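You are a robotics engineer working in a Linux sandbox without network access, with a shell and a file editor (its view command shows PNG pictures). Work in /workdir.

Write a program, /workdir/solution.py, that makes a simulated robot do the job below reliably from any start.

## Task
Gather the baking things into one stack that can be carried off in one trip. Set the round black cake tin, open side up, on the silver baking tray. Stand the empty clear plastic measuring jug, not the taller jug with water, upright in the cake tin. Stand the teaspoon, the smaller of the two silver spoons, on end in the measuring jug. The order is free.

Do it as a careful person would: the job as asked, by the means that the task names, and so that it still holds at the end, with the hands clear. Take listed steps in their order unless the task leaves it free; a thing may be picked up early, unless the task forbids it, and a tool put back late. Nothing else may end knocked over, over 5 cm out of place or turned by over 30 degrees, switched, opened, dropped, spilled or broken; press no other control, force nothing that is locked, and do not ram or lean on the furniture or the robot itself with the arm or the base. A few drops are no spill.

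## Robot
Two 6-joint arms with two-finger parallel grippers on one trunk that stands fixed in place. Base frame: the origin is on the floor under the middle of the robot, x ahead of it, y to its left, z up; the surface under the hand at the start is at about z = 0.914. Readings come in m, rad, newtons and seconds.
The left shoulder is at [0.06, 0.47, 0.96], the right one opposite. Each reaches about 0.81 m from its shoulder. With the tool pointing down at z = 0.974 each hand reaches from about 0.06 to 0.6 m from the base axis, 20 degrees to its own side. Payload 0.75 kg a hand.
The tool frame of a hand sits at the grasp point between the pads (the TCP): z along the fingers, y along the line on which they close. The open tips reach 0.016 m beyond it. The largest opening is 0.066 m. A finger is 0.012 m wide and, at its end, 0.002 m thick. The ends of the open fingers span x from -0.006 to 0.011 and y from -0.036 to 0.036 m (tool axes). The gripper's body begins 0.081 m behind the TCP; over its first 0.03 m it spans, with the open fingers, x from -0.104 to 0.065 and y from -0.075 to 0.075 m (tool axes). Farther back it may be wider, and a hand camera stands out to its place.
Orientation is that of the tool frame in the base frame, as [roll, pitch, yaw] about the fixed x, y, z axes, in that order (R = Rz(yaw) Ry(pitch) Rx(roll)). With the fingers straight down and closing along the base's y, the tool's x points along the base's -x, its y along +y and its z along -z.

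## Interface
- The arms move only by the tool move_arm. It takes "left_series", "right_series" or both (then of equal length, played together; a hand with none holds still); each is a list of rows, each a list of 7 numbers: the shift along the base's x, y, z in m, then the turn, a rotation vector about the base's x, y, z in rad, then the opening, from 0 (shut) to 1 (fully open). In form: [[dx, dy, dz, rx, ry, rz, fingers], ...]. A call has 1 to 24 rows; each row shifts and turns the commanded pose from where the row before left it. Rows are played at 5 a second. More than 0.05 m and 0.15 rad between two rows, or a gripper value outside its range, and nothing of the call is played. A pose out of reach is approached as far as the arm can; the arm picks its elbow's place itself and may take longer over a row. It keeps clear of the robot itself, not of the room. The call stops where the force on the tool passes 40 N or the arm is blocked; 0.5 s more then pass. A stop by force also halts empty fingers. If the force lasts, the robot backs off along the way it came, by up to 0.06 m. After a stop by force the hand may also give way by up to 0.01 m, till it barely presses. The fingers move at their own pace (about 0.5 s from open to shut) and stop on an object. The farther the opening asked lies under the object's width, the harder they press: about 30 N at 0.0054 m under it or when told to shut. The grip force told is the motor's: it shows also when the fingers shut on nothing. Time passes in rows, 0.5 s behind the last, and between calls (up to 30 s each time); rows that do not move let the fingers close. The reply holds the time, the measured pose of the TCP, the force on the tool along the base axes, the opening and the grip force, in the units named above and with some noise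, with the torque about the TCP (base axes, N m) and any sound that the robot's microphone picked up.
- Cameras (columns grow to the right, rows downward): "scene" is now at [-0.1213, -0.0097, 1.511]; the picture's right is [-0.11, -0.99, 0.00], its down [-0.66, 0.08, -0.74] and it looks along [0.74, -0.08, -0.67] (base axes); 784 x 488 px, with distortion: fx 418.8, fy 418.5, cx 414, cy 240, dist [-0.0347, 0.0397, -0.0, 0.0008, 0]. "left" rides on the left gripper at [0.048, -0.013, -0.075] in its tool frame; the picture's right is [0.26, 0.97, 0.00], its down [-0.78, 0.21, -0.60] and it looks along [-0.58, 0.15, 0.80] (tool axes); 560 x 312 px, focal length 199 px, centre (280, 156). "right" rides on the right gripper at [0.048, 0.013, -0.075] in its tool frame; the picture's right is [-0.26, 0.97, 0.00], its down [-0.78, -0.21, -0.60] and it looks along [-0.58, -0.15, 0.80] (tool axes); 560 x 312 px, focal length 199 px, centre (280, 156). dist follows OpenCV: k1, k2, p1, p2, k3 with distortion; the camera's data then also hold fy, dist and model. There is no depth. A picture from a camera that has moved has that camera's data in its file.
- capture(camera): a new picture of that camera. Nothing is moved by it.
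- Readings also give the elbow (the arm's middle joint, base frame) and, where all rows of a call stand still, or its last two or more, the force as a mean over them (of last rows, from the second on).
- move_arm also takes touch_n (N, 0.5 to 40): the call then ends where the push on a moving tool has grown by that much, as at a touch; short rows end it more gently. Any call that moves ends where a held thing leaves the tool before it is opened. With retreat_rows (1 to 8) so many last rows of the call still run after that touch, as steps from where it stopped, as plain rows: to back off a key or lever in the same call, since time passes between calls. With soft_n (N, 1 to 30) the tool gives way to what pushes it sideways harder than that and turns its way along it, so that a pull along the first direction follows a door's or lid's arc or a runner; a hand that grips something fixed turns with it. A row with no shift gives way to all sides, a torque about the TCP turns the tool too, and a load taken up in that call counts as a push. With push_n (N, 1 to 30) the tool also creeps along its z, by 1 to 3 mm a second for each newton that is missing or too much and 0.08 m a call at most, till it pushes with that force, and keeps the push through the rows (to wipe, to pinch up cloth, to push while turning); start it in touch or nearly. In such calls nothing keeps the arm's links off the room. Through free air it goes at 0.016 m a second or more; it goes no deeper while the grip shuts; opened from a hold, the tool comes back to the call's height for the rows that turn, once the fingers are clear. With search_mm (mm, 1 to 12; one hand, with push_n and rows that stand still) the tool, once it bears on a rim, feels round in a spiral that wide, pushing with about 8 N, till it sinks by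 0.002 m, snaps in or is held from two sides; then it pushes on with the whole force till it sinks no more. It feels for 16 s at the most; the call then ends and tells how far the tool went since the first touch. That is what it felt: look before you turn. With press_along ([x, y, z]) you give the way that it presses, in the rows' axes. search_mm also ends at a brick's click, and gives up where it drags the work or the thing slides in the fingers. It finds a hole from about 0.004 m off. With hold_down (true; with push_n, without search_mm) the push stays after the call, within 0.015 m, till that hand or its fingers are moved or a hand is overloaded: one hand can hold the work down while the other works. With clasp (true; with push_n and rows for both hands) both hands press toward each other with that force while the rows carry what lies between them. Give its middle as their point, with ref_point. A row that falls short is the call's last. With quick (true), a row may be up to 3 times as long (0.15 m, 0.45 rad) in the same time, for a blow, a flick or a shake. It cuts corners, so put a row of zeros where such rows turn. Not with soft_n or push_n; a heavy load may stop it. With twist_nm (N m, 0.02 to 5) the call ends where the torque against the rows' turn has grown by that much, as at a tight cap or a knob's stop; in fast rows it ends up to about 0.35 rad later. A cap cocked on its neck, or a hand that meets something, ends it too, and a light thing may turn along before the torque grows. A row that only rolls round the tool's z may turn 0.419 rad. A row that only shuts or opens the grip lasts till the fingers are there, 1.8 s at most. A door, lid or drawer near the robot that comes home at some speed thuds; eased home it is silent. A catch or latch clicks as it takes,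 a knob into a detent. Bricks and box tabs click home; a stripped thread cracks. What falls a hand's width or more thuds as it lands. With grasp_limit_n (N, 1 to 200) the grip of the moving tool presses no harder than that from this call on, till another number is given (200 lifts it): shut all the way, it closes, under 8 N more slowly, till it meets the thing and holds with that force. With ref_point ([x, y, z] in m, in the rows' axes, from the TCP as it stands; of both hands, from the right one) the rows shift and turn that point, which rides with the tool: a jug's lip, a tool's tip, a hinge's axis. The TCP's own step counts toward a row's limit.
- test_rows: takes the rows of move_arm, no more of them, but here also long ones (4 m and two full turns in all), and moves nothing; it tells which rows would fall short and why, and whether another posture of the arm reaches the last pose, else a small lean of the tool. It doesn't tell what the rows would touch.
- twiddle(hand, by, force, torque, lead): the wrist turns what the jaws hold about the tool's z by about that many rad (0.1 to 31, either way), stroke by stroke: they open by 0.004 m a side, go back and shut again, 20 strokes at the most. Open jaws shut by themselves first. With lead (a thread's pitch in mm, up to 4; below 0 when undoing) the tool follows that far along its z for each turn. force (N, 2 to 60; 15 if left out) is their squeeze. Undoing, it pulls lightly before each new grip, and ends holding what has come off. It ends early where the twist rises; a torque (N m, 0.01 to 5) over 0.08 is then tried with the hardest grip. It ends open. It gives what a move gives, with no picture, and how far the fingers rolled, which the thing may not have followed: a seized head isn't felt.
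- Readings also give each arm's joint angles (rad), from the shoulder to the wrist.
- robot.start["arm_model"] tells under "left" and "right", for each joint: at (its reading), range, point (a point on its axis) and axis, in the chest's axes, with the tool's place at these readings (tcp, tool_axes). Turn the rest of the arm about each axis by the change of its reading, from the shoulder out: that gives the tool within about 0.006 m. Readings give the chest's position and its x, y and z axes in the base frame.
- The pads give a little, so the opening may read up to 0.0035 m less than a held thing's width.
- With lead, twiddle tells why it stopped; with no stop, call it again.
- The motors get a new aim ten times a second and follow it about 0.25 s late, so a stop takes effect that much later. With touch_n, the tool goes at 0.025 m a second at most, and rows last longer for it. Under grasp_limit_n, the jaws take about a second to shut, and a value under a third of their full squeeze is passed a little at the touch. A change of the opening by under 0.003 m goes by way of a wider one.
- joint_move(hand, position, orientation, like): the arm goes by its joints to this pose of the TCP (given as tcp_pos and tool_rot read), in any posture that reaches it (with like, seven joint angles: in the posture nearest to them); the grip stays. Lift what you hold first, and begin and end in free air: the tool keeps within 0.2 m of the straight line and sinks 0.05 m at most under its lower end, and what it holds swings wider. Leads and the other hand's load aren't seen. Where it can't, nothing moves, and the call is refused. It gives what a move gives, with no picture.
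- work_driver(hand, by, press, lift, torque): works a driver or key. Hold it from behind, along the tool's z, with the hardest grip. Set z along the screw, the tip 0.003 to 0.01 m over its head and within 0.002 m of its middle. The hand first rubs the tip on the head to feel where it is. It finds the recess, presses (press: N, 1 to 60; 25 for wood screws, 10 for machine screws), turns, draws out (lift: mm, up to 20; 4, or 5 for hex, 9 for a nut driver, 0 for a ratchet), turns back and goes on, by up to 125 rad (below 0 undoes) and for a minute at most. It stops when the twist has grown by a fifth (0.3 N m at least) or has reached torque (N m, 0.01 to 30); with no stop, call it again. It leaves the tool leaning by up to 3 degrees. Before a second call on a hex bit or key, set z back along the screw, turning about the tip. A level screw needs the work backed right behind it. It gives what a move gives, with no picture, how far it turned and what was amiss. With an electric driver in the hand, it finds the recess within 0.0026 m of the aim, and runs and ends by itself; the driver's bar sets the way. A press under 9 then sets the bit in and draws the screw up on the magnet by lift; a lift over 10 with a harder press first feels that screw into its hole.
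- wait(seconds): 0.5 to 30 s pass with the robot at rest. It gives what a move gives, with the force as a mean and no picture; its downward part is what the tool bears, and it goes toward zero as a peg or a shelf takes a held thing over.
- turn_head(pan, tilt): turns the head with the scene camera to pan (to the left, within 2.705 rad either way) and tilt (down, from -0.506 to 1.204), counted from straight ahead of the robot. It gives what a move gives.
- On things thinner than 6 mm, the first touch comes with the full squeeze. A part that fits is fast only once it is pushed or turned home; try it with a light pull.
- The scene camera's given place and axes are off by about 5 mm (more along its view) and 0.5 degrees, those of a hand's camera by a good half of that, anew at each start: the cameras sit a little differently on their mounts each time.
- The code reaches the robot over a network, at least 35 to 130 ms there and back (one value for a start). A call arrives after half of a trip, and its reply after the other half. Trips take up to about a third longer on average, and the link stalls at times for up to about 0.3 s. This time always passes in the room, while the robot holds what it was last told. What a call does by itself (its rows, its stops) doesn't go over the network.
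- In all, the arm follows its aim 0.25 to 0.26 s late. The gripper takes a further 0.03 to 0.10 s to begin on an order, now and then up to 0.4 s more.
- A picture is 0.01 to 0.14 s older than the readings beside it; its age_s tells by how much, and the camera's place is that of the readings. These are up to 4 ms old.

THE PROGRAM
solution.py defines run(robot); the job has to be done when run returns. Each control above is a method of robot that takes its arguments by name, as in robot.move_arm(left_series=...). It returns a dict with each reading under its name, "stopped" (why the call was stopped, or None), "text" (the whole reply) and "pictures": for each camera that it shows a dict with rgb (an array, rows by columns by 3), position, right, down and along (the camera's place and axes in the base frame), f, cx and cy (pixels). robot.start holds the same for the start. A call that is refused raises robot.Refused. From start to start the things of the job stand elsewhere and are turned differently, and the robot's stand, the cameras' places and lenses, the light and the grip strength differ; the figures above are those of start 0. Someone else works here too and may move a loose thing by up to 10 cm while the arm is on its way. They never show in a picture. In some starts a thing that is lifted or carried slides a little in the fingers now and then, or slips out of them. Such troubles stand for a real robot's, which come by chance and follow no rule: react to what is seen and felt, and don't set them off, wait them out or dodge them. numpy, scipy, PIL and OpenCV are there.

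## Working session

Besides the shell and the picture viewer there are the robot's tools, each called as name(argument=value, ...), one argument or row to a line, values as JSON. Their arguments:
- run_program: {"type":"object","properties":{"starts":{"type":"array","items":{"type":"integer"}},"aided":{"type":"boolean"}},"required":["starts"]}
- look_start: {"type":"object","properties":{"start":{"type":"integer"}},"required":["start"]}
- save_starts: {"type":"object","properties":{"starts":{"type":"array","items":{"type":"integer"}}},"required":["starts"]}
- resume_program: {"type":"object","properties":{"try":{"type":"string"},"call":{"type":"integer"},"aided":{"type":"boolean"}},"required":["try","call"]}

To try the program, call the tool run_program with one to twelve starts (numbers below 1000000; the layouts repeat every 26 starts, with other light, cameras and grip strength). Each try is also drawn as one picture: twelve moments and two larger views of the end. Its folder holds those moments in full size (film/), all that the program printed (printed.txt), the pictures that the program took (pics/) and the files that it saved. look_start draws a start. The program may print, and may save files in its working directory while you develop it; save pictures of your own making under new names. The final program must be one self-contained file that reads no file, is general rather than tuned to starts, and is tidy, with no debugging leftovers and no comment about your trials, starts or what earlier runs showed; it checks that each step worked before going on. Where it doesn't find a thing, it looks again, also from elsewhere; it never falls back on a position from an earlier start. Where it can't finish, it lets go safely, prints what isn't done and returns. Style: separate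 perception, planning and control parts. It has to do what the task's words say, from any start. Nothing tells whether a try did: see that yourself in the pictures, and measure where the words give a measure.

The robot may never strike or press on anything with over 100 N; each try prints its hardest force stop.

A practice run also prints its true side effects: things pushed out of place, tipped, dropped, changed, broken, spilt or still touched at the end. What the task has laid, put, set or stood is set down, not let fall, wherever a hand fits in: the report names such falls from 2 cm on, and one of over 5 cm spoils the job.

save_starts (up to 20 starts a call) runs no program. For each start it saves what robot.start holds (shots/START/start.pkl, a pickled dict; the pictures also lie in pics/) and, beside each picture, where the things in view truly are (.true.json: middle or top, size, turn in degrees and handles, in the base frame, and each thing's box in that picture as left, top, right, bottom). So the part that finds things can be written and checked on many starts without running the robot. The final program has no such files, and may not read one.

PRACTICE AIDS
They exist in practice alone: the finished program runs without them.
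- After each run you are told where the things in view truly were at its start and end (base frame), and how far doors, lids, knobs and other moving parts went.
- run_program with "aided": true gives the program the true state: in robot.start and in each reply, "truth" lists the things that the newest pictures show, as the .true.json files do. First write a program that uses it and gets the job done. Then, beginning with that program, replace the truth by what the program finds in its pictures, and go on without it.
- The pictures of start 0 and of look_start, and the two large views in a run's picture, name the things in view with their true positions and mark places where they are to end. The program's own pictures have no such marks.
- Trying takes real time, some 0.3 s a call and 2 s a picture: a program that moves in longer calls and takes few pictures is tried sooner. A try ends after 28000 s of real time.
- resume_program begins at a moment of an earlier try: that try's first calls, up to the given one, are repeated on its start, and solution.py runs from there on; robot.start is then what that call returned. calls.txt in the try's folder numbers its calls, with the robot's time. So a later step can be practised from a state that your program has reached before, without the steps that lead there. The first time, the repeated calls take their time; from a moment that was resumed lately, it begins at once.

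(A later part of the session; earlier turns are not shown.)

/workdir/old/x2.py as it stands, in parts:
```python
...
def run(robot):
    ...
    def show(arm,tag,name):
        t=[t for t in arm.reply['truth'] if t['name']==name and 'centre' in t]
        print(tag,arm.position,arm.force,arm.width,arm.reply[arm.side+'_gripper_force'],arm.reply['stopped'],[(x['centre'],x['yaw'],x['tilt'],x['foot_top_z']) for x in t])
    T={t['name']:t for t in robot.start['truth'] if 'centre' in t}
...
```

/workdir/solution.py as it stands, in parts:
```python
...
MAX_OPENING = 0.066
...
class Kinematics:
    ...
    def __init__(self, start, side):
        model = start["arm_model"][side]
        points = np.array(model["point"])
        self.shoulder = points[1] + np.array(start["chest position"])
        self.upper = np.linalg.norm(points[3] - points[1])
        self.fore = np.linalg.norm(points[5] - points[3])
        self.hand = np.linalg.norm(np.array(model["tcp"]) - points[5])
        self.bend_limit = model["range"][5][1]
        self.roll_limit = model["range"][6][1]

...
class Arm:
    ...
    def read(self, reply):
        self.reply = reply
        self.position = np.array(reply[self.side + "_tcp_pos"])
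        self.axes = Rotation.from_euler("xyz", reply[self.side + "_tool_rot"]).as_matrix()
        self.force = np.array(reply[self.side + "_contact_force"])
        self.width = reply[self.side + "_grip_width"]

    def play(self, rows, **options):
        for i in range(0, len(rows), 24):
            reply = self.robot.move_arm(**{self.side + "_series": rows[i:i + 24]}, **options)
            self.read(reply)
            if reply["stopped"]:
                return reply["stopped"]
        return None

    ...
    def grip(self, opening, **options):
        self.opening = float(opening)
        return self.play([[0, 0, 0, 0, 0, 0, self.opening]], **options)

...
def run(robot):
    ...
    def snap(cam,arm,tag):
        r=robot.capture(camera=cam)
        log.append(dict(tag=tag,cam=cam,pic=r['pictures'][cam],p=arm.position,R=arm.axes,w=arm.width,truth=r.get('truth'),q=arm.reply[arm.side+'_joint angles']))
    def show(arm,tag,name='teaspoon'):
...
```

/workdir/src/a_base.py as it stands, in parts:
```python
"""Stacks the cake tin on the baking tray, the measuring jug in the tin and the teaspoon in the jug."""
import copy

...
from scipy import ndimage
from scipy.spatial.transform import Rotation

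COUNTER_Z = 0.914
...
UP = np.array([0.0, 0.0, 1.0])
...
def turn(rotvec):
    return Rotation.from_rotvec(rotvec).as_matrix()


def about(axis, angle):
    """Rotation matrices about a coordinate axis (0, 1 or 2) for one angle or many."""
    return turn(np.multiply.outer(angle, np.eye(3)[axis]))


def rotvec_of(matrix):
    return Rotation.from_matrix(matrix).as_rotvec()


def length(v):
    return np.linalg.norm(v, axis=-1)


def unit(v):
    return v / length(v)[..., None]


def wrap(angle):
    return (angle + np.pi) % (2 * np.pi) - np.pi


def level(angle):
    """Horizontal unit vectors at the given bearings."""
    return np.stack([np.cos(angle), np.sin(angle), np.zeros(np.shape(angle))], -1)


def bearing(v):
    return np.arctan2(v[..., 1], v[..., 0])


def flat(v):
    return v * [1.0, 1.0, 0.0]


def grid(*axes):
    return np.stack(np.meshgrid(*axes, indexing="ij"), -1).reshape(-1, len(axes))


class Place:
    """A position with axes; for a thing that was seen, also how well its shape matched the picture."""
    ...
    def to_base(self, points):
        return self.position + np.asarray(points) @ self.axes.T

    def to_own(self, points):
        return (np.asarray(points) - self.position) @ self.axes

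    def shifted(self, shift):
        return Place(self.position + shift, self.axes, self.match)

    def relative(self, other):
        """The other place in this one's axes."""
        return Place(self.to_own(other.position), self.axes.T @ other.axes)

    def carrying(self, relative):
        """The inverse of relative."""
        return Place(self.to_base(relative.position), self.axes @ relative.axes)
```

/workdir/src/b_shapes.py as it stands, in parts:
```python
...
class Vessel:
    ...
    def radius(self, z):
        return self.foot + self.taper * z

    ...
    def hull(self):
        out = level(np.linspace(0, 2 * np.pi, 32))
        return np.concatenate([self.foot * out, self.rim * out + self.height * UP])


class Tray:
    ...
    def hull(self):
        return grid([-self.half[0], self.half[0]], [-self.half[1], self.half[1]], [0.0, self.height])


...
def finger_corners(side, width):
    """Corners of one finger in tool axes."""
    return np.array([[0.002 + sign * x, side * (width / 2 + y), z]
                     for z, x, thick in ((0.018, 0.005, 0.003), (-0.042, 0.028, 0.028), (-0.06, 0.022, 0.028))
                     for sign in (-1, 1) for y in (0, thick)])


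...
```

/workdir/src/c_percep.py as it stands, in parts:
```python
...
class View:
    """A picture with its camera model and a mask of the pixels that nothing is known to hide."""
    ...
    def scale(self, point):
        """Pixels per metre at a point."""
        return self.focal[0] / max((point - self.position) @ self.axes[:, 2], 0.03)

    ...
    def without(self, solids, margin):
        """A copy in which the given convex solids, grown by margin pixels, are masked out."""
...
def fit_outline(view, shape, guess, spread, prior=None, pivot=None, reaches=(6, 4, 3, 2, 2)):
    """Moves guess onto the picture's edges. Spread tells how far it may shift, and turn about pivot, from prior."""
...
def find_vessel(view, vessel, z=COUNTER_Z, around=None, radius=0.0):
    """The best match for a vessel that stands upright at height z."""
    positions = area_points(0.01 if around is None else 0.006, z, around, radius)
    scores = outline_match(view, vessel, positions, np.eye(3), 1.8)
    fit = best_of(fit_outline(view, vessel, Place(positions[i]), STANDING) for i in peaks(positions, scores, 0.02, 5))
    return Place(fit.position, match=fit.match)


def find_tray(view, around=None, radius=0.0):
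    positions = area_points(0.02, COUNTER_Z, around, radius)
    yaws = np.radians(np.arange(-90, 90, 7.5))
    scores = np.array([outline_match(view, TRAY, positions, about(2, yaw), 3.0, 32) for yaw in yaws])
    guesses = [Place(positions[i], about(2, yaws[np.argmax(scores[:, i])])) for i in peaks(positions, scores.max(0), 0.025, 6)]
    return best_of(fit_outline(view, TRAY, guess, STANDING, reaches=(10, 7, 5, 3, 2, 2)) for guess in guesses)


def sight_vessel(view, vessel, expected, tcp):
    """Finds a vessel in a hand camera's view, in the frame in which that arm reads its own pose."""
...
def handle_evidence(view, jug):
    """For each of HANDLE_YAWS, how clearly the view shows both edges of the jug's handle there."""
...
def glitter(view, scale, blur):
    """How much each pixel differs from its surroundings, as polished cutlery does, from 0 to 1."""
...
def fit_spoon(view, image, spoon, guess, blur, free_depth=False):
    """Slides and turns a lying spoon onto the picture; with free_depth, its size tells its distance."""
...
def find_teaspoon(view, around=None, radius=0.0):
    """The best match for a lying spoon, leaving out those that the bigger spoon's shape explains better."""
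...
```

View /workdir/dev/v.png

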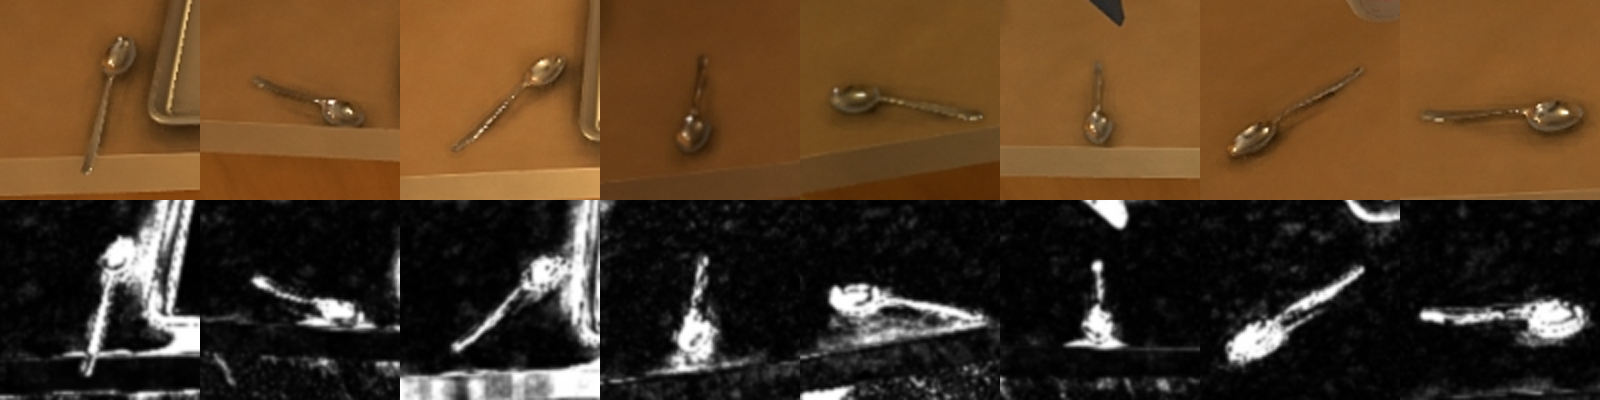

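```bash
cd /workdir; cat > src/d_plan.py <<'E'


# ============================== planning ==============================

class Setback(Exception):
    """A step did not go as planned; the scene has to be looked at afresh."""


def tool_axes(heading, lean=0.0, bank=0.0):
    """Fingers down and camera toward heading; lean swings the fingers that way, bank to the left of it."""
    return about(2, heading) @ about(0, bank) @ about(1, -np.asarray(lean)) @ np.diag([-1.0, 1.0, -1.0])


def apply(axes, vectors):
    return np.einsum("...ij,...j->...i", axes, vectors)


def gripper_points(width):
    """Points on the fingers and on the body of the gripper, in tool axes."""
    edges = np.concatenate([finger_corners(side, width).reshape(3, 4, 3) for side in (-1, 1)], 1)
    fingers = np.concatenate([edges[0] + s * (edges[1] - edges[0]) for s in np.linspace(0, 1, 7)] + [edges[2]])
    return fingers, np.concatenate(GRIPPER_BODY)


def riding(positions, axes, points):
    """Where points given in tool axes lie for each tool pose."""
    return positions[..., None, :] + points @ np.swapaxes(axes, -1, -2)


class Kinematics:
    """Closed-form model of one arm. A posture is the swivel, the slopes of upper arm and forearm,
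    and the twist, bend and roll of the wrist."""

    def __init__(self, start, side):
        model = start["arm_model"][side]
        joints = np.array(model["point"])
        self.shoulder = joints[1] + np.array(start["chest position"])
        self.upper, self.fore = length(joints[3] - joints[1]), length(joints[5] - joints[3])
        self.hand = length(np.array(model["tcp"]) - joints[5])
        self.bend_limit, self.roll_limit = model["range"][5][1], model["range"][6][1]

    def wrist(self, position, axes):
        return position - self.hand * axes[..., 2] - self.shoulder

    def posture(self, position, axes):
        wrist = self.wrist(position, axes)
        a, b, span = self.upper, self.fore, length(wrist)
        rise = np.arcsin(wrist[..., 2] / span)
        upper = rise + np.arccos(np.clip((a * a + span * span - b * b) / (2 * a * span), -1, 1))
        fore = rise - np.arccos(np.clip((b * b + span * span - a * a) / (2 * b * span), -1, 1))
        m = np.swapaxes(about(2, bearing(wrist)) @ about(1, np.pi / 2 - fore), -1, -2) @ axes
        return np.stack([bearing(wrist), upper, fore, bearing(m[..., 2]), np.arccos(np.clip(m[..., 2, 2], -1, 1)),
                         np.arctan2(m[..., 2, 1], -m[..., 2, 0])], -1)

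    def pose(self, posture):
        swivel, upper, fore, twist, bend, roll = np.moveaxis(posture, -1, 0)
        axes = about(2, swivel) @ about(1, np.pi / 2 - fore) @ about(2, twist) @ about(1, bend) @ about(2, roll)
        out = self.upper * np.cos(upper) + self.fore * np.cos(fore)
        up = self.upper * np.sin(upper) + self.fore * np.sin(fore)
        return self.shoulder + out[..., None] * level(swivel) + up[..., None] * UP + self.hand * axes[..., 2], axes

    def strain(self, position, axes):
        """0 for a pose well inside the arm's ranges, 1 at the edge of what it can do."""
        wrist = self.wrist(position, axes)
        twist, bend, roll = np.moveaxis(self.posture(position, axes)[..., 3:], -1, 0)
        bend_limit = self.bend_limit - 0.45 * np.clip(-np.cos(roll), 0, 1)  # the bracket meets the forearm
        return np.maximum(0, np.max([
            (length(wrist) - self.upper - self.fore + 0.04) / 0.034, (0.15 - length(flat(wrist))) / 0.08,
            (bend - bend_limit + 0.3) / 0.23, (0.45 - bend) / 0.3,
            (np.abs(roll) - self.roll_limit + 0.2) / 0.13, (np.abs(twist) - 2.0) / 0.7], 0))

    def solids(self, tool, width):
        """Convex solids that cover the arm, for masking it out of pictures."""
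        swivel, upper = self.posture(tool.position, tool.axes)[:2]
        elbow = self.shoulder + self.upper * (np.cos(upper) * level(swivel) + np.sin(upper) * UP)
        wrist = self.shoulder + self.wrist(tool.position, tool.axes)
        ball = 0.05 * unit(grid(*[[-1, 1e-6, 1]] * 3))
        links = [np.concatenate([a + ball, b + ball]) for a, b in ((self.shoulder, elbow), (elbow, wrist))]
        return links + [tool.to_base(part) for part in GRIPPER_BODY + [finger_corners(side, width) for side in (-1, 1)]]


def effort(strain):
    return strain ** 2 + 20 * np.maximum(strain - 1, 0)


def crowding(distance, wanted):
    """Cost of a clearance that is smaller than wanted."""
    return 4 * np.maximum(1 - distance / wanted, 0) ** 2


def solid_distance(own, shape):
    """Distance of points, given in a thing's own axes, from that thing taken as solid."""
    above = own[..., 2] - shape.height
    if shape is TRAY:
        beside = np.max(np.abs(own[..., :2]) - shape.half, -1)
    else:
        beside = length(flat(own)) - shape.rim
    distance = np.hypot(np.maximum(above, 0), np.maximum(beside, 0)) + np.minimum(np.maximum(above, beside), 0)
    return np.minimum(distance, handle_distance(own)) if shape is JUG else distance


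def wall_distance(own, vessel):
    z = np.clip(own[..., 2], 0, vessel.height)
    return np.hypot(length(flat(own)) - vessel.radius(z) + 0.0015, own[..., 2] - z) - 0.0015


def handle_distance(own):
    return length(own - np.clip(own, [0.055, -0.011, 0.025], [0.101, 0.011, 0.137]))


def clearance(points, things):
    """The smallest distance of each set of points from the things, a dict of shapes and their places."""
    distances = [solid_distance(place.to_own(points), shape).min(-1) for shape, place in things.items()]
    return np.min(distances + [np.ones(points.shape[:-2])], 0)


def plan_travel(kin, start, goal, things, carried):
    """Tool poses along a sweep of the joints, arched as far as the gripper and the carried points need."""
    a, b = kin.posture(start.position, start.axes), kin.posture(goal.position, goal.axes)
    s = np.linspace(0, 1, 61)
    arches = np.arange(0, 0.61, 0.05)
    postures = a + s[:, None] * (b - a) + np.multiply.outer(np.outer(arches, np.sin(np.pi * s).clip(0) ** 0.7), [0, 1, 1, 0, 0, 0])
    positions, axes = kin.pose(postures)
    points = riding(positions, axes, np.concatenate([*gripper_points(MAX_OPENING), carried]))
    room = np.minimum(clearance(points, things), points[..., 2].min(-1) - COUNTER_Z - 0.03)
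    wanted = np.minimum(0.045, np.minimum(room[:, :1] + 0.15 * s, room[:, -1:] + 0.15 * s[::-1]))
    best = np.argmin(np.max(wanted - room, 1) + 0.02 * arches)
    return [Place(p, r) for p, r in zip(positions[best], axes[best])]


def plan_rest(kin):
    """A pose out at the arm's own side, where it hides nothing from the scene camera."""
    swivel = 0.6 * np.sign(kin.shoulder[1])
    return Place(kin.shoulder + 0.22 * level(swivel) + 0.25 * UP, tool_axes(swivel, 0.15))


def plan_look(kin, target, distance, things, heading=None, lean=-0.2):
    """A tool pose from which the hand camera sees target just beyond the fingertips."""
    straight = bearing(target - kin.shoulder)
    heading = straight if heading is None else heading
    swing, leans, far = grid(np.radians(np.arange(-180, 180, 10)), np.arange(-0.5, 0.9, 0.05), [0.85, 1.0, 1.15, 1.3]).T
    axes = tool_axes(heading + swing, leans)
    positions = target - apply(axes, np.array([0.048, 0, -0.075]) + np.outer(far * distance, [-0.42, 0, 0.91]))
    points = riding(positions, axes, np.concatenate(gripper_points(MAX_OPENING)))
    room = np.minimum(clearance(points, things), points[..., 2].min(-1) - COUNTER_Z - 0.02)
    best = np.argmin(effort(kin.strain(positions, axes)) + 3 * crowding(room, 0.035)
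                     + 0.5 * swing ** 2 + 2 * (leans - lean) ** 2 + 5 * (far - 1) ** 2)
    return Place(positions[best], axes[best])


def pinch_poses(vessel, depth, around, side, lean):
    """Tool poses, from the vessel's foot, that pinch its wall depth below the rim at the bearing around."""
    heading = around - side * np.pi / 2
    z = vessel.height - depth
    ahead = 0.45 * depth * np.tan(lean)  # centres the leaning pads on the curved wall
    positions = (vessel.radius(z) - 0.001) * level(around) + ahead[..., None] * level(heading) + z * UP
    return positions, tool_axes(heading, lean, -side * np.arctan(vessel.taper))


def tipped(positions, axes, angle):
    """Tool poses swung about the origin so that the fingers point farther up."""
    swing = turn(-np.asarray(angle)[..., None] * unit(flat(axes[..., 1])))
    return apply(swing, positions), swing @ axes


Transfer = namedtuple("Transfer", "grip target tipping")
PINCH_DEPTH = {TIN: 0.026, JUG: 0.017}
PINCH_OPENING = 0.046


def plan_transfer(kin, vessel, source, middle, lift, things):
    """Chooses how to pinch a vessel and how to turn it so that it can be set down centred on middle.
    Gives the tool in the vessel's axes, the vessel's place at the end, and how far to tip it on the way."""
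    depth = PINCH_DEPTH[vessel]
    around, side, lean = grid(np.radians(np.arange(0, 360, 10)), [-1, 1], np.arange(0, 0.95, 0.1)).T
    offsets, axes = pinch_poses(vessel, depth, around, side, lean)
    picks = source.position + offsets
    fingers, body = (riding(picks, axes, part) for part in gripper_points(PINCH_OPENING))
    points = np.concatenate([fingers, body], 1)
    strain = np.max([kin.strain(p, axes) for p in (picks, picks + 0.05 * UP, hover_position(picks, axes, depth))], 0)
    cost = (effort(strain) + 1.5 * lean ** 3 + 0.1 * kin.posture(picks, axes)[:, 5] ** 2
            + crowding(clearance(points, {s: p for s, p in things.items() if s is not vessel}), 0.02)
            + crowding(wall_distance(source.to_own(body), vessel).min(-1), 0.01))
    if vessel is JUG:
        from_spout = np.abs(wrap(around - source.yaw - np.pi))
        cost += (crowding(handle_distance(source.to_own(points)).min(-1), 0.02)
                 + 3 * crowding(from_spout, 1.1) + 3 * crowding(np.pi - from_spout, 1.1))
    pick, swing, tipping = grid(np.argsort(cost)[:150], np.radians(np.arange(-120, 121, 10)), [0, 0.1, 0.2, 0.3] if vessel is JUG else [0]).T
    pick = pick.astype(int)
    # The jug stands off centre, so that body and handle have the same room.
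    feet = middle - (0.024 if vessel is JUG else 0.0) * level(source.yaw + swing)
    low, low_axes = apply(about(2, swing), offsets[pick]), about(2, swing) @ axes[pick]
    high, high_axes = tipped(low, low_axes, tipping)
    far_strain = np.max([kin.strain(feet + low, low_axes), kin.strain(hover_position(feet + low, low_axes, depth), low_axes),
                         kin.strain(feet + high + np.outer(lift + 0.06 * tipping, UP), high_axes)], 0)
    best = np.argmin(cost[pick] + effort(far_strain) + 0.1 * swing ** 2 + 2 * tipping)
    if max(strain[pick[best]], far_strain[best]) > 1.15:
        raise Setback(f"the {vessel.name} or its place is out of reach")
    return Transfer(source.relative(Place(picks[pick[best]], axes[pick[best]])),
                    Place(feet[best], about(2, swing[best]) @ source.axes), tipping[best])


def hover_position(position, axes, depth):
    """The tool drawn back along its fingers until their tips are clear of a rim that was depth above the TCP."""
    return position - axes[..., 2] * (TIP_REACH + (depth + 0.015) / -axes[..., 2:, 2])


def plan_tin_place(tray, shoulders):
    """The middle of the tray, or a little nearer along it where the arms would have to stretch."""
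    nearer = -np.sign(tray.axes[0, 0]) * flat(tray.axes[:, 0])
    stretch = max(length(flat(tray.position - shoulder)) for shoulder in shoulders)
    return tray.position + np.clip(stretch - 0.63, 0, 0.04) * nearer + TRAY.floor * UP


SPOON_OPENING = 0.032
SPOON_GRIP_X = -0.04


def plan_spoon_grip(kin, spoon, things):
    """The tool pose that has its fingertips on the surface, either side of the handle, leaning toward the bowl."""
    skew, lean = grid(np.arange(-0.3, 0.31, 0.05), np.arange(0.2, 0.51, 0.05)).T
    axes = tool_axes(spoon.yaw + np.pi + skew, -lean)
    positions = spoon.to_base([SPOON_GRIP_X, 0, 0.003]) - axes @ [0.001, 0, TIP_REACH]
    fingers, body = (riding(positions, axes, part) for part in gripper_points(SPOON_OPENING))
    strain = np.maximum(kin.strain(positions, axes), kin.strain(positions + 0.035 * UP, axes))
    room = np.minimum(clearance(body, things), clearance(fingers, things) + 0.01)
    best = np.argmin(effort(strain) + 3 * crowding(room, 0.025) + 10 * skew ** 2 - 4 * lean)
    if strain[best] > 1.1 or room[best] < 0.008:
        raise Setback("the teaspoon's handle cannot be reached")
    return Place(positions[best], axes[best])


def plan_insertion(kin, held, jug):
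    """Tool poses above and in the jug for a spoon that lies at held in tool axes."""
    foot = held.to_base([TEASPOON.half_length, 0, 0.008])
    straight = bearing(jug.position - kin.shoulder)
    swing, lean, ahead, gap = grid([-0.4, -0.2, 0, 0.2, 0.4], np.arange(0.2, 1.25, 0.05), np.arange(-0.024, 0.02, 0.006),
                                   np.arange(0.006, 0.04, 0.004)).T
    axes = tool_axes(straight + swing, lean)
    feet = jug.position + ahead[:, None] * level(straight + swing) + np.outer(JUG.floor + gap, UP)
    positions = feet - axes @ foot
    own = jug.to_own(riding(positions, axes, np.concatenate(gripper_points(0.014))))
    room = np.minimum(wall_distance(own, JUG), handle_distance(own)).min(-1)
    room = np.minimum(room, JUG.top - 0.014 - length(flat(own[:, 0])))
    slant = np.arcsin(np.sum((axes @ held.axes[:, 0]) * level(straight + swing), -1))
    strain = kin.strain(positions, axes)
    best = np.argmin(effort(strain) + 3 * crowding(room, 0.011) + gap / 0.01 + swing ** 2 + 8 * (slant + 0.25) ** 2 + (ahead / 0.025) ** 2)
    if strain[best] > 1.15 or room[best] < 0.002:
        raise Setback("the teaspoon cannot be brought into the jug")
    tipping = np.arange(0, 0.8, 0.05)
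    high, high_axes = tipped(positions[best] - feet[best], axes[best], tipping)
    high = high + flat(feet[best]) + (jug.position[2] + JUG.height + 0.025) * UP
    first = np.argmin(effort(kin.strain(high, high_axes)) + tipping)
    return Place(high[first], high_axes[first]), Place(positions[best], axes[best])
E
cat > src/e_control.py <<'E'


# ============================== control ==============================

class Arm:
    """One arm. Its pose is kept in the scene camera's frame: the reading less the error seen last."""

    def __init__(self, robot, side):
        self.robot, self.side = robot, side
        self.kin = Kinematics(robot.start, side)
        self.opening = MAX_OPENING
        self.shift_error, self.turn_error = np.zeros(3), np.eye(3)
        self.read(robot.start)

    def read(self, reply):
        self.reading = Place(reply[f"{self.side}_tcp_pos"], Rotation.from_euler("xyz", reply[f"{self.side}_tool_rot"]).as_matrix())
        self.width = reply[f"{self.side}_grip_width"]

    @property
    def tool(self):
        return Place(self.reading.position - self.shift_error, self.reading.axes @ self.turn_error.T)

    @property
    def holding(self):
        return self.opening == 0 and self.width > 0.001

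    def align(self, seen, known):
        """Takes the reading's error from a thing that the hand camera has at seen and that stands at known."""
        tool = known.carrying(seen.relative(self.tool))
        self.shift_error, self.turn_error = self.reading.position - tool.position, tool.axes.T @ self.reading.axes

    def forget_error(self):
        self.shift_error, self.turn_error = np.zeros(3), np.eye(3)

    def look(self):
        view = View(self.robot.capture(camera=self.side)["pictures"][self.side])
        camera = self.tool.carrying(self.reading.relative(Place(view.position, view.axes)))
        view.position, view.axes = camera.position, camera.axes
        return view.without([self.tool.to_base(finger_corners(side, self.width)) for side in (-1, 1)], 8)

    def play(self, rows, **options):
        """Plays rows of shifts and turns; tells why they were stopped, if they were."""
        rows = [[*map(float, row), self.opening / MAX_OPENING] for row in rows]
        for i in range(0, len(rows), 24):
            reply = self.robot.move_arm(**{f"{self.side}_series": rows[i:i + 24]}, **options)
            self.read(reply)
            if reply["stopped"]:
                return reply["stopped"]
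        return None

    def rows_through(self, poses, step, spin, ease=True):
        """Rows that pass through the poses at up to step metres and spin radians each, easing in and out."""
        poses = [self.tool] + list(poses)
        positions, turns = np.array([p.position for p in poses]), Rotation.from_matrix([p.axes for p in poses])
        spans = np.maximum(length(np.diff(positions, axis=0)) / step, (turns[1:] * turns[:-1].inv()).magnitude() / spin)
        marks = np.concatenate([[0], np.cumsum(spans + 1e-6)])
        pace = np.ones(int(np.ceil(marks[-1])))
        if ease:
            pace = np.concatenate([[0.5], pace[1:], [0.5]])
        times = np.minimum(np.concatenate([[0], np.cumsum(pace)]) * marks[-1] / pace.sum(), marks[-1])
        positions = np.stack([np.interp(times, marks, column) for column in positions.T], 1)
        turns = Slerp(marks, turns)(times)
        return np.hstack([np.diff(positions, axis=0), (turns[1:] * turns[:-1].inv()).as_rotvec()])

    def move(self, *poses, step=0.03, spin=0.12):
        stopped = self.play(self.rows_through(poses, step, spin))
        if stopped:
            raise Setback(stopped)

    def settle(self, pose, step=0.02):
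        """Moves to a pose and takes up what the soft joints leave of the way."""
        self.move(pose, step=step)
        if length(pose.position - self.tool.position) > 0.004:
            self.move(pose)
        if length(pose.position - self.tool.position) > 0.015:
            raise Setback(f"the {self.side} hand did not get where it was sent")

    def travel(self, goal, things, carried=np.zeros((0, 3)), step=0.045, spin=0.14):
        self.move(*plan_travel(self.kin, self.tool, goal, things, carried), step=step, spin=spin)

    def set_opening(self, opening):
        self.opening = opening
        self.play([np.zeros(6)])

    def touch_down(self, pose, early, late, force):
        """Goes down through pose until the tool meets something, from early above it to late below it."""
        bottom = pose.shifted(-late * UP)
        for _ in range(6):
            stopped = self.play(self.rows_through([bottom], 0.004, 0.05, ease=False), touch_n=force)
            left = self.tool.position[2] - pose.position[2]
            if not stopped or left < early or "left the tool" in stopped:
                return
            # The joints' friction reads as a touch too: a short plain step tells them apart.
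            self.play([[0, 0, -0.002, 0, 0, 0]] * 2)
            if left - (self.tool.position[2] - pose.position[2]) < 0.0005:
                return
E
cat > src/f_task.py <<'E'


# ============================== the job ==============================

class Job:
    def __init__(self, robot):
        self.robot = robot
        self.arms = [Arm(robot, "left"), Arm(robot, "right")]
        self.things = {}
        self.spoon_placed = False

    def arm_for(self, position):
        return min(self.arms, key=lambda arm: length(position - arm.kin.shoulder))

    def scene(self):
        view = View(self.robot.capture(camera="scene")["pictures"]["scene"])
        return view.without([solid for arm in self.arms for solid in arm.kin.solids(arm.tool, arm.width)], 5)

    def rest(self):
        for arm in self.arms:
            arm.forget_error()
            goal = plan_rest(arm.kin)
            if length(goal.position - arm.tool.position) > 0.03:
                arm.opening = MAX_OPENING
                arm.travel(goal, self.things)

    def survey(self):
        view = self.scene()
        tin = find_vessel(view, TIN)
        tray = find_tray(view.without([tin.to_base(TIN.hull())], 3))
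        jug = find_vessel(view.without([tin.to_base(TIN.hull())], 3), JUG)
        self.handle = handle_evidence(view, jug)
        self.things = {TRAY: Place(flat(tray.position) + COUNTER_Z * UP, about(2, tray.yaw), tray.match),
                       TIN: Place(flat(tin.position) + COUNTER_Z * UP, None, tin.match),
                       JUG: Place(flat(jug.position) + COUNTER_Z * UP, about(2, HANDLE_YAWS[np.argmax(self.handle)]), jug.match)}

    def sight(self, arm, vessel, heading=None):
        place = self.things[vessel]
        arm.travel(plan_look(arm.kin, place.position + 0.085 * UP, 0.25, self.things, heading), self.things)
        view = arm.look()
        seen = sight_vessel(view, vessel, place, arm.tool.position)
        return view, seen

    def transfer(self, vessel, middle, lift):
        source = self.things[vessel]
        arm = self.arm_for(source.position)
        view, seen = self.sight(arm, vessel)
        if seen.match < 0.45 or length(seen.position - source.position) > 0.045:
            raise Setback(f"the {vessel.name} is not where it was seen")
        arm.align(seen, source)
        if vessel is JUG:
            evidence = self.handle + 1.5 * handle_evidence(view, seen)
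            source.axes = about(2, HANDLE_YAWS[np.argmax(evidence)])
        plan = plan_transfer(arm.kin, vessel, source, middle, lift, self.things)
        pick = source.carrying(plan.grip)
        hover = Place(hover_position(pick.position, pick.axes, PINCH_DEPTH[vessel]), pick.axes)
        arm.opening = PINCH_OPENING
        arm.travel(hover, self.things)
        now = find_vessel(self.scene(), vessel, source.position[2], source.position, 0.12)
        if length(flat(now.position - source.position)) > 0.012:
            raise Setback(f"the {vessel.name} has been moved")
        arm.settle(pick, step=0.015)
        arm.set_opening(0)
        arm.move(arm.tool.shifted(0.04 * UP), step=0.015)
        if not arm.holding:
            raise Setback(f"the {vessel.name} was not gripped")
        low = plan.target.carrying(plan.grip)
        offset, axes = tipped(low.position - plan.target.position, low.axes, plan.tipping)
        high = Place(plan.target.position + offset + (lift + 0.06 * plan.tipping) * UP, axes)
        way = length(flat(plan.target.position - source.position))
        s = np.clip(1 - 0.27 / way, 0, 1) if vessel is JUG else 0.0
        via = Place(flat(pick.position + s * (high.position - pick.position)) + high.position[2] * UP,
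                    turn(s * rotvec_of(high.axes @ pick.axes.T)) @ pick.axes)
        arm.move(via, high)
        view = self.scene()
        expected = arm.tool.carrying(plan.grip.relative(Place(np.zeros(3))))
        held = fit_outline(view, vessel, expected, (0.01, 0.01, 0.005, 0.05, 0.05, 0.05), pivot=arm.tool.position)
        arm.look()
        arm.move(low.shifted(0.02 * UP), step=0.015)
        arm.touch_down(low, 0.006, 0.008, 5)
        arm.set_opening(0.03)
        arm.move(Place(hover_position(low.position, low.axes, PINCH_DEPTH[vessel]), low.axes), step=0.015)
        self.things[vessel] = plan.target
        return arm

    def stand_spoon(self):
        view = self.scene()
        spoon = find_teaspoon(view.without([p.to_base(s.hull()) for s, p in self.things.items()], 4), np.array([0.38, 0.32, 0]), 0.22)
        arm = self.arm_for(spoon.position)
        arm.travel(plan_look(arm.kin, spoon.position, 0.18, self.things, spoon.yaw + np.pi, -0.45), self.things)
        view = arm.look()
        seen = find_teaspoon(view, spoon.to_base([0.047, 0, 0]), 0.05)
        seen = fit_spoon(view, glitter(view, view.scale(seen.position), 0.001), TEASPOON, seen, 0.001, True)
        pick = plan_spoon_grip(arm.kin, seen, self.things)
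        arm.opening = SPOON_OPENING
        arm.travel(pick.shifted(0.03 * UP), self.things, step=0.02)
        arm.look()
        arm.touch_down(pick, 0.008, 0.014, 4)
        pick_at = arm.tool
        arm.set_opening(0)
        held = Place(flat(pick_at.position) + pick.position[2] * UP, pick_at.axes).relative(seen)
        arm.move(arm.tool.shifted(0.035 * UP), step=0.012)
        if not arm.holding:
            raise Setback("the teaspoon was not gripped")
        arm.look()
        arm.shift_error, arm.turn_error = self.jug_error
        high, low = plan_insertion(arm.kin, held, self.things[JUG])
        arm.travel(high, self.things, held.to_base(grid([-0.07, 0, 0.07], [0], [0.008])), step=0.03, spin=0.12)
        self.scene(); arm.look()
        arm.settle(low, step=0.015)
        self.scene()
        arm.set_opening(0.02)
        arm.move(low.shifted(0.02 * UP - 0.04 * low.axes[:, 2]), step=0.012)
        arm.opening = MAX_OPENING
        self.sight(arm, JUG)

    def work(self):
        self.rest()
        self.robot.turn_head(pan=0.0, tilt=0.8)
        self.survey()
        self.transfer(TIN, plan_tin_place(self.things[TRAY], [arm.kin.shoulder for arm in self.arms]), 0.045)
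        self.rest()
        self.survey()
        self.things[TIN].position[2] += TRAY.floor
        arm = self.transfer(JUG, self.things[TIN].position + TIN.floor * UP, TIN.height + 0.025)
        self.jug_error = arm.shift_error, arm.turn_error
        arm.opening = MAX_OPENING
        self.sight(arm, JUG)
        self.rest()
        self.stand_spoon()
        self.rest()
        self.scene()


def run(robot):
    Job(robot).work()
E
sed -i 's/^import copy/import copy\nfrom collections import namedtuple/; s/import Rotation$/import Rotation, Slerp/' src/a_base.py
cat > dev/z_debug.py <<'E'


import pickle, sys, traceback
_out = open('out.txt', 'w'); _log = []; _truth = {}; _job = []
def _note(*a): print(*a, file=_out, flush=True)
def _mm(v): return ','.join(str(int(round(x * 1000))) for x in v)
def _fmt(x):
    if isinstance(x, Place): return f"<{_mm(x.position)} y{np.degrees(x.yaw):.0f} t{np.degrees(x.tilt):.0f} m{x.match:.2f}>"
    if isinstance(x, (tuple, list)): return ' '.join(_fmt(y) for y in x)
    if isinstance(x, np.ndarray): return _mm(x) if x.size < 4 else f"best {np.degrees(HANDLE_YAWS[np.argmax(x)]):.0f} {x.max():.2f}"
    if isinstance(x, float): return f"{x:.3f}"
    return getattr(x, 'name', str(x))
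_depth = [0]
def _trace(name):
    f = globals().get(name)
    if f is None: return
    def g(*a, **k):
        _depth[0] += 1
        try: r = f(*a, **k)
        finally: _depth[0] -= 1
        if not _depth[0]: _note('  =', name, ' '.join(x.name for x in a if hasattr(x, 'name')), _fmt(r))
        return r
    globals()[name] = g
for _n in [n for n in list(globals()) if n.startswith(('find_', 'sight_', 'fit_', 'track_'))] + 'handle_evidence plan_transfer plan_spoon_grip plan_insertion plan_spoon_shift plan_righting'.split(): _trace(_n)
class _Robot:
    def __init__(self, r): self.r = r; self.start = r.start; self.Refused = r.Refused; self.n = 0; self.see(r.start)
    def see(self, rep):
        ch = []
        for t in rep.get('truth') or []:
            k = {'cake tin': 'tin', 'baking tray': 'tray', 'teaspoon': 'spoon', 'measuring jug': 'jug'}.get(t['name'])
            if not k: continue
            if 'top' in t: k = 'jb'
            v = (np.array(t.get('centre', t.get('top'))), t['yaw'], t.get('tilt', 0), t.get('foot_top_z', [0])[0])
            o = _truth.get(k)
            if o is None or np.abs(o[0] - v[0]).max() > 0.0005 or o[1:] != v[1:]:
                ch.append(f"{k}[{_mm(v[0])}]" if k == 'jb' else f"{k}[{_mm(v[0])} y{v[1]:.0f} t{v[2]} f{v[3]*1000:.0f}]")
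            _truth[k] = v
        return ' '.join(ch)
    def __getattr__(self, name):
        def call(**k):
            rep = getattr(self.r, name)(**k); self.n += 1
            st = [f.name for f in traceback.extract_stack()[:-1] if f.name not in ('play', 'g')][-3:]
            ch = self.see(rep)
            if name == 'capture':
                pic = dict(rep['pictures'][k['camera']]); pic['rgb'] = cv2.imencode('.png', np.asarray(pic['rgb']))[1]
                j = _job[0]
                _log.append(dict(n=self.n, cam=k['camera'], tag='/'.join(st), pic=pic, truth=dict(_truth),
                                 things={s.name: (p.position.copy(), p.axes.copy()) for s, p in j.things.items()},
                                 arms={a.side: (a.reading.position, a.reading.axes, a.shift_error, a.turn_error, a.width) for a in j.arms}))
                _note(self.n, 'PIC', len(_log) - 1, k['camera'], '/'.join(st), ch)
            elif name == 'move_arm':
                s = 'left' if 'left_series' in k else 'right'
                _note(self.n, rep['clock'], s[0], '/'.join(st[-2:]), _mm(rep[s + '_tcp_pos']), 'Fz', rep[s + '_contact_force'][2], 'w', round(rep[s + '_grip_width'] * 1000, 1),
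                      (rep['stopped'] or '').replace('stopped in ', '').replace('the force on the tool changed by as much as was asked', 'TOUCH').split(';')[0],
                      *[f"{a}:{b}" for a, b in rep.items() if 'sound' in a or 'hear' in a], ch)
            return rep
        return call
_init = Job.__init__
def _i(self, robot): _init(self, robot); _job.append(self)
Job.__init__ = _i
_sb = Setback.__init__
def _s(self, *a): _sb(self, *a); _note('SETBACK', *a)
Setback.__init__ = _s
_run = run
def run(robot):
    r = _Robot(robot); _note('start', {k: (_mm(v[0]), v[1]) for k, v in _truth.items()})
    try: _run(r)
    except Exception: _note(traceback.format_exc()); print(traceback.format_exc()[-150:])
    pickle.dump(_log, open('log.pkl', 'wb'))
E
cat > build.sh <<'E'
#!/bin/sh
cd /workdir; cat src/*.py > solution.py; [ "$1" = final ] || cat dev/z_debug.py >> solution.py; python3 -m py_compile solution.py
E
chmod +x build.sh; ./build.sh
cat > dev/t8.py <<'E'
from dev.util import *
import time
exec(''.join(open(f).read() for f in sorted(glob.glob('src/*.py'))))
st=pickle.load(open('shots/0/start.pkl','rb')); KL,KR=Kinematics(st,'left'),Kinematics(st,'right')
for s in range(26):
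    T={}
    for c in ('scene','left','right'):
        for t in json.load(open(f'shots/{s}/pics/000_{c}.true.json'))['things']: T[t['name'] if 'centre' in t else 'jb']=t
    if 'jb' not in T: continue
    P={n:Place(flat(np.array(t.get('centre',t.get('top'))))+.914*UP,about(2,np.radians(t['yaw']))) for n,t in T.items()}
    th={TIN:P['cake tin'],TRAY:P['baking tray'],JUG:P['jb']}; o=[]; t0=time.time()
    try:
        m=plan_tin_place(th[TRAY],[KL.shoulder,KR.shoulder]); p=plan_transfer(KR,TIN,th[TIN],m,.045,th); th[TIN]=p.target
        o.append(f"tin lean {np.pi-p.grip.tilt:.1f}")
        p=plan_transfer(KL,JUG,th[JUG],m+.004*UP,.099,th); th[JUG]=p.target
        o.append(f"jug lean {np.pi-p.grip.tilt:.1f} at {np.degrees(bearing(p.grip.position)):.0f} tip {p.tipping}")
        g=plan_spoon_grip(KL,P['teaspoon'],th); o.append(f"sp lean {np.pi-g.tilt:.2f} strain {KL.strain(g.position,g.axes):.1f}")
        h=g.relative(P['teaspoon']); hi,lo=plan_insertion(KL,h,th[JUG]); f=th[JUG].to_own(lo.carrying(h).to_base([.07,0,.008]))
        o.append(f"ins lean {np.pi-lo.tilt:.2f} hi {np.pi-hi.tilt:.2f} gap {f[2]-.004:.3f} r {length(flat(f)):.3f} str {KL.strain(lo.position,lo.axes):.1f}")
    except Setback as e: o.append(str(e))
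    print(s,' | '.join(o),f'{time.time()-t0:.1f}')
E
python3 -m dev.t8
```

```text
0 tin lean 0.1 | jug lean 0.6 at -109 tip 0.2 | sp lean 0.50 strain 0.0 | ins lean 0.80 hi 1.10 gap 0.010 r 0.006 str 0.0 0.5
1 tin lean 0.5 | jug lean 0.4 at 111 tip 0.0 | sp lean 0.50 strain 0.0 | ins lean 0.80 hi 0.80 gap 0.010 r 0.006 str 0.0 0.3
2 tin lean 0.4 | jug lean 0.5 at -61 tip 0.0 | sp lean 0.50 strain 0.0 | ins lean 0.80 hi 0.80 gap 0.010 r 0.006 str 0.0 0.3
3 tin lean 0.4 | jug lean 0.5 at -122 tip 0.1 | sp lean 0.50 strain 0.0 | ins lean 0.80 hi 0.95 gap 0.010 r 0.006 str 0.0 0.3
4 tin lean 0.4 | jug lean 0.5 at 88 tip 0.0 | sp lean 0.50 strain 0.0 | ins lean 0.80 hi 0.80 gap 0.010 r 0.006 str 0.0 0.3
5 tin lean 0.5 | jug lean 0.5 at 108 tip 0.0 | sp lean 0.50 strain 0.0 | ins lean 0.80 hi 0.85 gap 0.010 r 0.006 str 0.0 0.3
6 tin lean 0.4 | jug lean 0.7 at -117 tip 0.0 | sp lean 0.50 strain 0.0 | ins lean 0.80 hi 0.95 gap 0.010 r 0.006 str 0.0 0.3
7 tin lean 0.4 | jug lean 0.6 at -58 tip 0.1 | sp lean 0.50 strain 0.0 | ins lean 0.80 hi 0.95 gap 0.010 r 0.006 str 0.0 0.3
8 tin lean 0.5 | jug lean 0.6 at -120 tip 0.2 | sp lean 0.50 strain 0.0 | ins lean 0.80 hi 1.05 gap 0.010 r 0.006 str 0.0 0.3
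9 tin lean 0.4 | jug lean 0.5 at -121 tip 0.1 | sp lean 0.50 strain 0.0 | ins lean 0.80 hi 0.95 gap 0.010 r 0.006 str 0.0 0.3
10 tin lean 0.4 | jug lean 0.2 at -92 tip 0.0 | sp lean 0.50 strain 0.0 | ins lean 0.80 hi 0.80 gap 0.010 r 0.006 str 0.0 0.3
11 tin lean 0.4 | jug lean 0.5 at -118 tip 0.1 | sp lean 0.50 strain 0.0 | ins lean 0.80 hi 0.95 gap 0.010 r 0.006 str 0.0 0.3
12 tin lean 0.5 | jug lean 0.5 at -110 tip 0.0 | sp lean 0.20 strain 0.0 | the teaspoon cannot be brought into the jug 0.3
13 tin lean 0.2 | jug lean 0.7 at 122 tip 0.2 | sp lean 0.50 strain 0.0 | ins lean 0.80 hi 1.10 gap 0.014 r 0.006 str 0.3 0.4
14 tin lean 0.3 | jug lean 0.7 at 112 tip 0.0 | sp lean 0.50 strain 0.0 | ins lean 0.80 hi 1.05 gap 0.010 r 0.006 str 0.0 0.3
15 tin lean 0.1 | jug lean 0.7 at -122 tip 0.0 | sp lean 0.50 strain 0.0 | ins lean 0.80 hi 0.95 gap 0.010 r 0.006 str 0.0 0.3
16 tin lean 0.4 | jug lean 0.4 at -61 tip 0.1 | sp lean 0.50 strain 0.0 | ins lean 0.80 hi 0.85 gap 0.010 r 0.006 str 0.0 0.3
18 tin lean 0.1 | jug lean 0.6 at 60 tip 0.1 | sp lean 0.50 strain 0.0 | ins lean 0.80 hi 0.95 gap 0.030 r 0.012 str 0.0 0.3
19 tin lean 0.4 | jug lean 0.6 at -115 tip 0.1 | sp lean 0.50 strain 0.0 | ins lean 0.80 hi 1.00 gap 0.010 r 0.006 str 0.0 0.3
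20 tin lean 0.1 | jug lean 0.7 at 116 tip 0.2 | sp lean 0.50 strain 0.0 | ins lean 0.80 hi 1.10 gap 0.014 r 0.006 str 0.2 0.3
21 tin lean 0.0 | jug lean 0.9 at -116 tip 0.1 | sp lean 0.50 strain 0.0 | ins lean 0.85 hi 1.20 gap 0.038 r 0.000 str 0.8 0.4
22 tin lean 0.1 | jug lean 0.9 at -133 tip 0.2 | sp lean 0.50 strain 0.0 | ins lean 0.95 hi 1.30 gap 0.018 r 0.012 str 1.0 0.3
23 tin lean 0.2 | jug lean 0.7 at -114 tip 0.1 | sp lean 0.50 strain 0.0 | ins lean 0.80 hi 1.10 gap 0.010 r 0.006 str 0.0 0.4
24 tin lean 0.0 | jug lean 0.7 at 124 tip 0.2 | sp lean 0.50 strain 0.0 | ins lean 0.90 hi 1.20 gap 0.014 r 0.006 str 0.4 0.3
```

run_program(
  starts=[1,2,4],
  aided=true,
)

```text
start 1: the program ran to its end; ended at 0 s after 0 calls; force stops 0; side effects: none; picture: runs/007_start1/film.png
truly, at the start (base frame, m): cake tin middle [0.547, -0.231, 0.951], turned 123.0 degrees; baking tray middle [0.496, 0.077, 0.923], turned -179.0 degrees; measuring jug middle [0.481, 0.349, 0.986], turned -24.0 degrees; teaspoon middle [0.292, 0.365, 0.921], turned 28.0 degrees; measuring jug top [0.468, 0.355, 0.918], turned -24.0 degrees
truly, at the end (base frame, m): cake tin middle [0.547, -0.231, 0.951], turned 123.0 degrees; baking tray middle [0.496, 0.077, 0.923], turned -179.0 degrees; measuring jug middle [0.481, 0.349, 0.986], turned -24.0 degrees; teaspoon middle [0.292, 0.365, 0.921], turned 28.0 degrees; measuring jug top [0.468, 0.355, 0.918], turned -24.0 degrees
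x", line 1280, in scipy.spatial.transform._rotation.Rotation.from_rotvec
ValueError: Expected `rot_vec` to have shape (3,) or (N, 3), got (13, 61, 3)

start 2: the program ran to its end; ended at 0 s after 0 calls; force stops 0; side effects: none; picture: runs/007_start2/film.png
truly, at the start (base frame, m): cake tin middle [0.413, -0.307, 0.951], turned -86.0 degrees; baking tray middle [0.477, 0.056, 0.923], turned 5.0 degrees; measuring jug middle [0.556, 0.367, 0.986], turned -75.0 degrees; teaspoon middle [0.377, 0.424, 0.921], turned 143.0 degrees; measuring jug top [0.552, 0.381, 0.918], turned -75.0 degrees
truly, at the end (base frame, m): cake tin middle [0.413, -0.307, 0.951], turned -86.0 degrees; baking tray middle [0.477, 0.056, 0.923], turned 5.0 degrees; measuring jug middle [0.556, 0.367, 0.986], turned -75.0 degrees; teaspoon middle [0.377, 0.424, 0.921], turned 143.0 degrees; measuring jug top [0.552, 0.381, 0.918], turned -75.0 degrees
x", line 1280, in scipy.spatial.transform._rotation.Rotation.from_rotvec
ValueError: Expected `rot_vec` to have shape (3,) or (N, 3), got (13, 61, 3)

start 4: the program ran to its end; ended at 0 s after 0 calls; force stops 0; side effects: none; picture: runs/007_start4/film.png
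truly, at the start (base frame, m): cake tin middle [0.437, -0.299, 0.951], turned -148.0 degrees; baking tray middle [0.479, 0.065, 0.923], turned 177.0 degrees; measuring jug middle [0.652, 0.338, 0.986], turned 18.0 degrees; teaspoon middle [0.366, 0.328, 0.921], turned -44.0 degrees; measuring jug top [0.638, 0.333, 0.918], turned 18.0 degrees
truly, at the end (base frame, m): cake tin middle [0.437, -0.299, 0.951], turned -148.0 degrees; baking tray middle [0.479, 0.065, 0.923], turned 177.0 degrees; measuring jug middle [0.652, 0.338, 0.986], turned 18.0 degrees; teaspoon middle [0.366, 0.328, 0.921], turned -44.0 degrees; measuring jug top [0.638, 0.333, 0.918], turned 18.0 degrees
x", line 1280, in scipy.spatial.transform._rotation.Rotation.from_rotvec
ValueError: Expected `rot_vec` to have shape (3,) or (N, 3), got (13, 61, 3)
```

```bash
cd /workdir; cat runs/007_start1/out.txt | cut -c1-190
```

```text
start {'tin': ('547,-231,951', 123.0), 'tray': ('496,77,923', -179.0), 'jug': ('481,349,986', -24.0), 'spoon': ('292,365,921', 28.0), 'jb': ('468,355,918', -24.0)}
Traceback (most recent call last):
  File "solution.py", line 1033, in run
    try: _run(r)
         ~~~~^^^
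  File "solution.py", line 966, in run
    Job(robot).work()
    ~~~~~~~~~~~~~~~^^
  File "solution.py", line 948, in work
    self.rest()
    ~~~~~~~~~^^
  File "solution.py", line 855, in rest
    arm.travel(goal, self.things)
    ~~~~~~~~~~^^^^^^^^^^^^^^^^^^^
  File "solution.py", line 813, in travel
    self.move(*plan_travel(self.kin, self.tool, goal, things, carried), step=step, spin=spin)
               ~~~~~~~~~~~^^^^^^^^^^^^^^^^^^^^^^^^^^^^^^^^^^^^^^^^^^^^
  File "solution.py", line 603, in plan_travel
    positions, axes = kin.pose(postures)
                      ~~~~~~~~^^^^^^^^^^
  File "solution.py", line 537, in pose
    axes = about(2, swivel) @ about(1, np.pi / 2 - fore) @ about(2, twist) @ about(1, bend) @ about(2, roll)
           ~~~~~^^^^^^^^^^^
  File "solution.py", line 23, in about
    return turn(np.multiply.outer(angle, np.eye(3)[axis]))
  File "solution.py", line 18, in turn
    return Rotation.from_rotvec(rotvec).as_matrix()
           ~~~~~~~~~~~~~~~~~~~~^^^^^^^^
  File "scipy/spatial/transform/_rotation.pyx", line 1280, in scipy.spatial.transform._rotation.Rotation.from_rotvec
ValueError: Expected `rot_vec` to have shape (3,) or (N, 3), got (13, 61, 3)
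```

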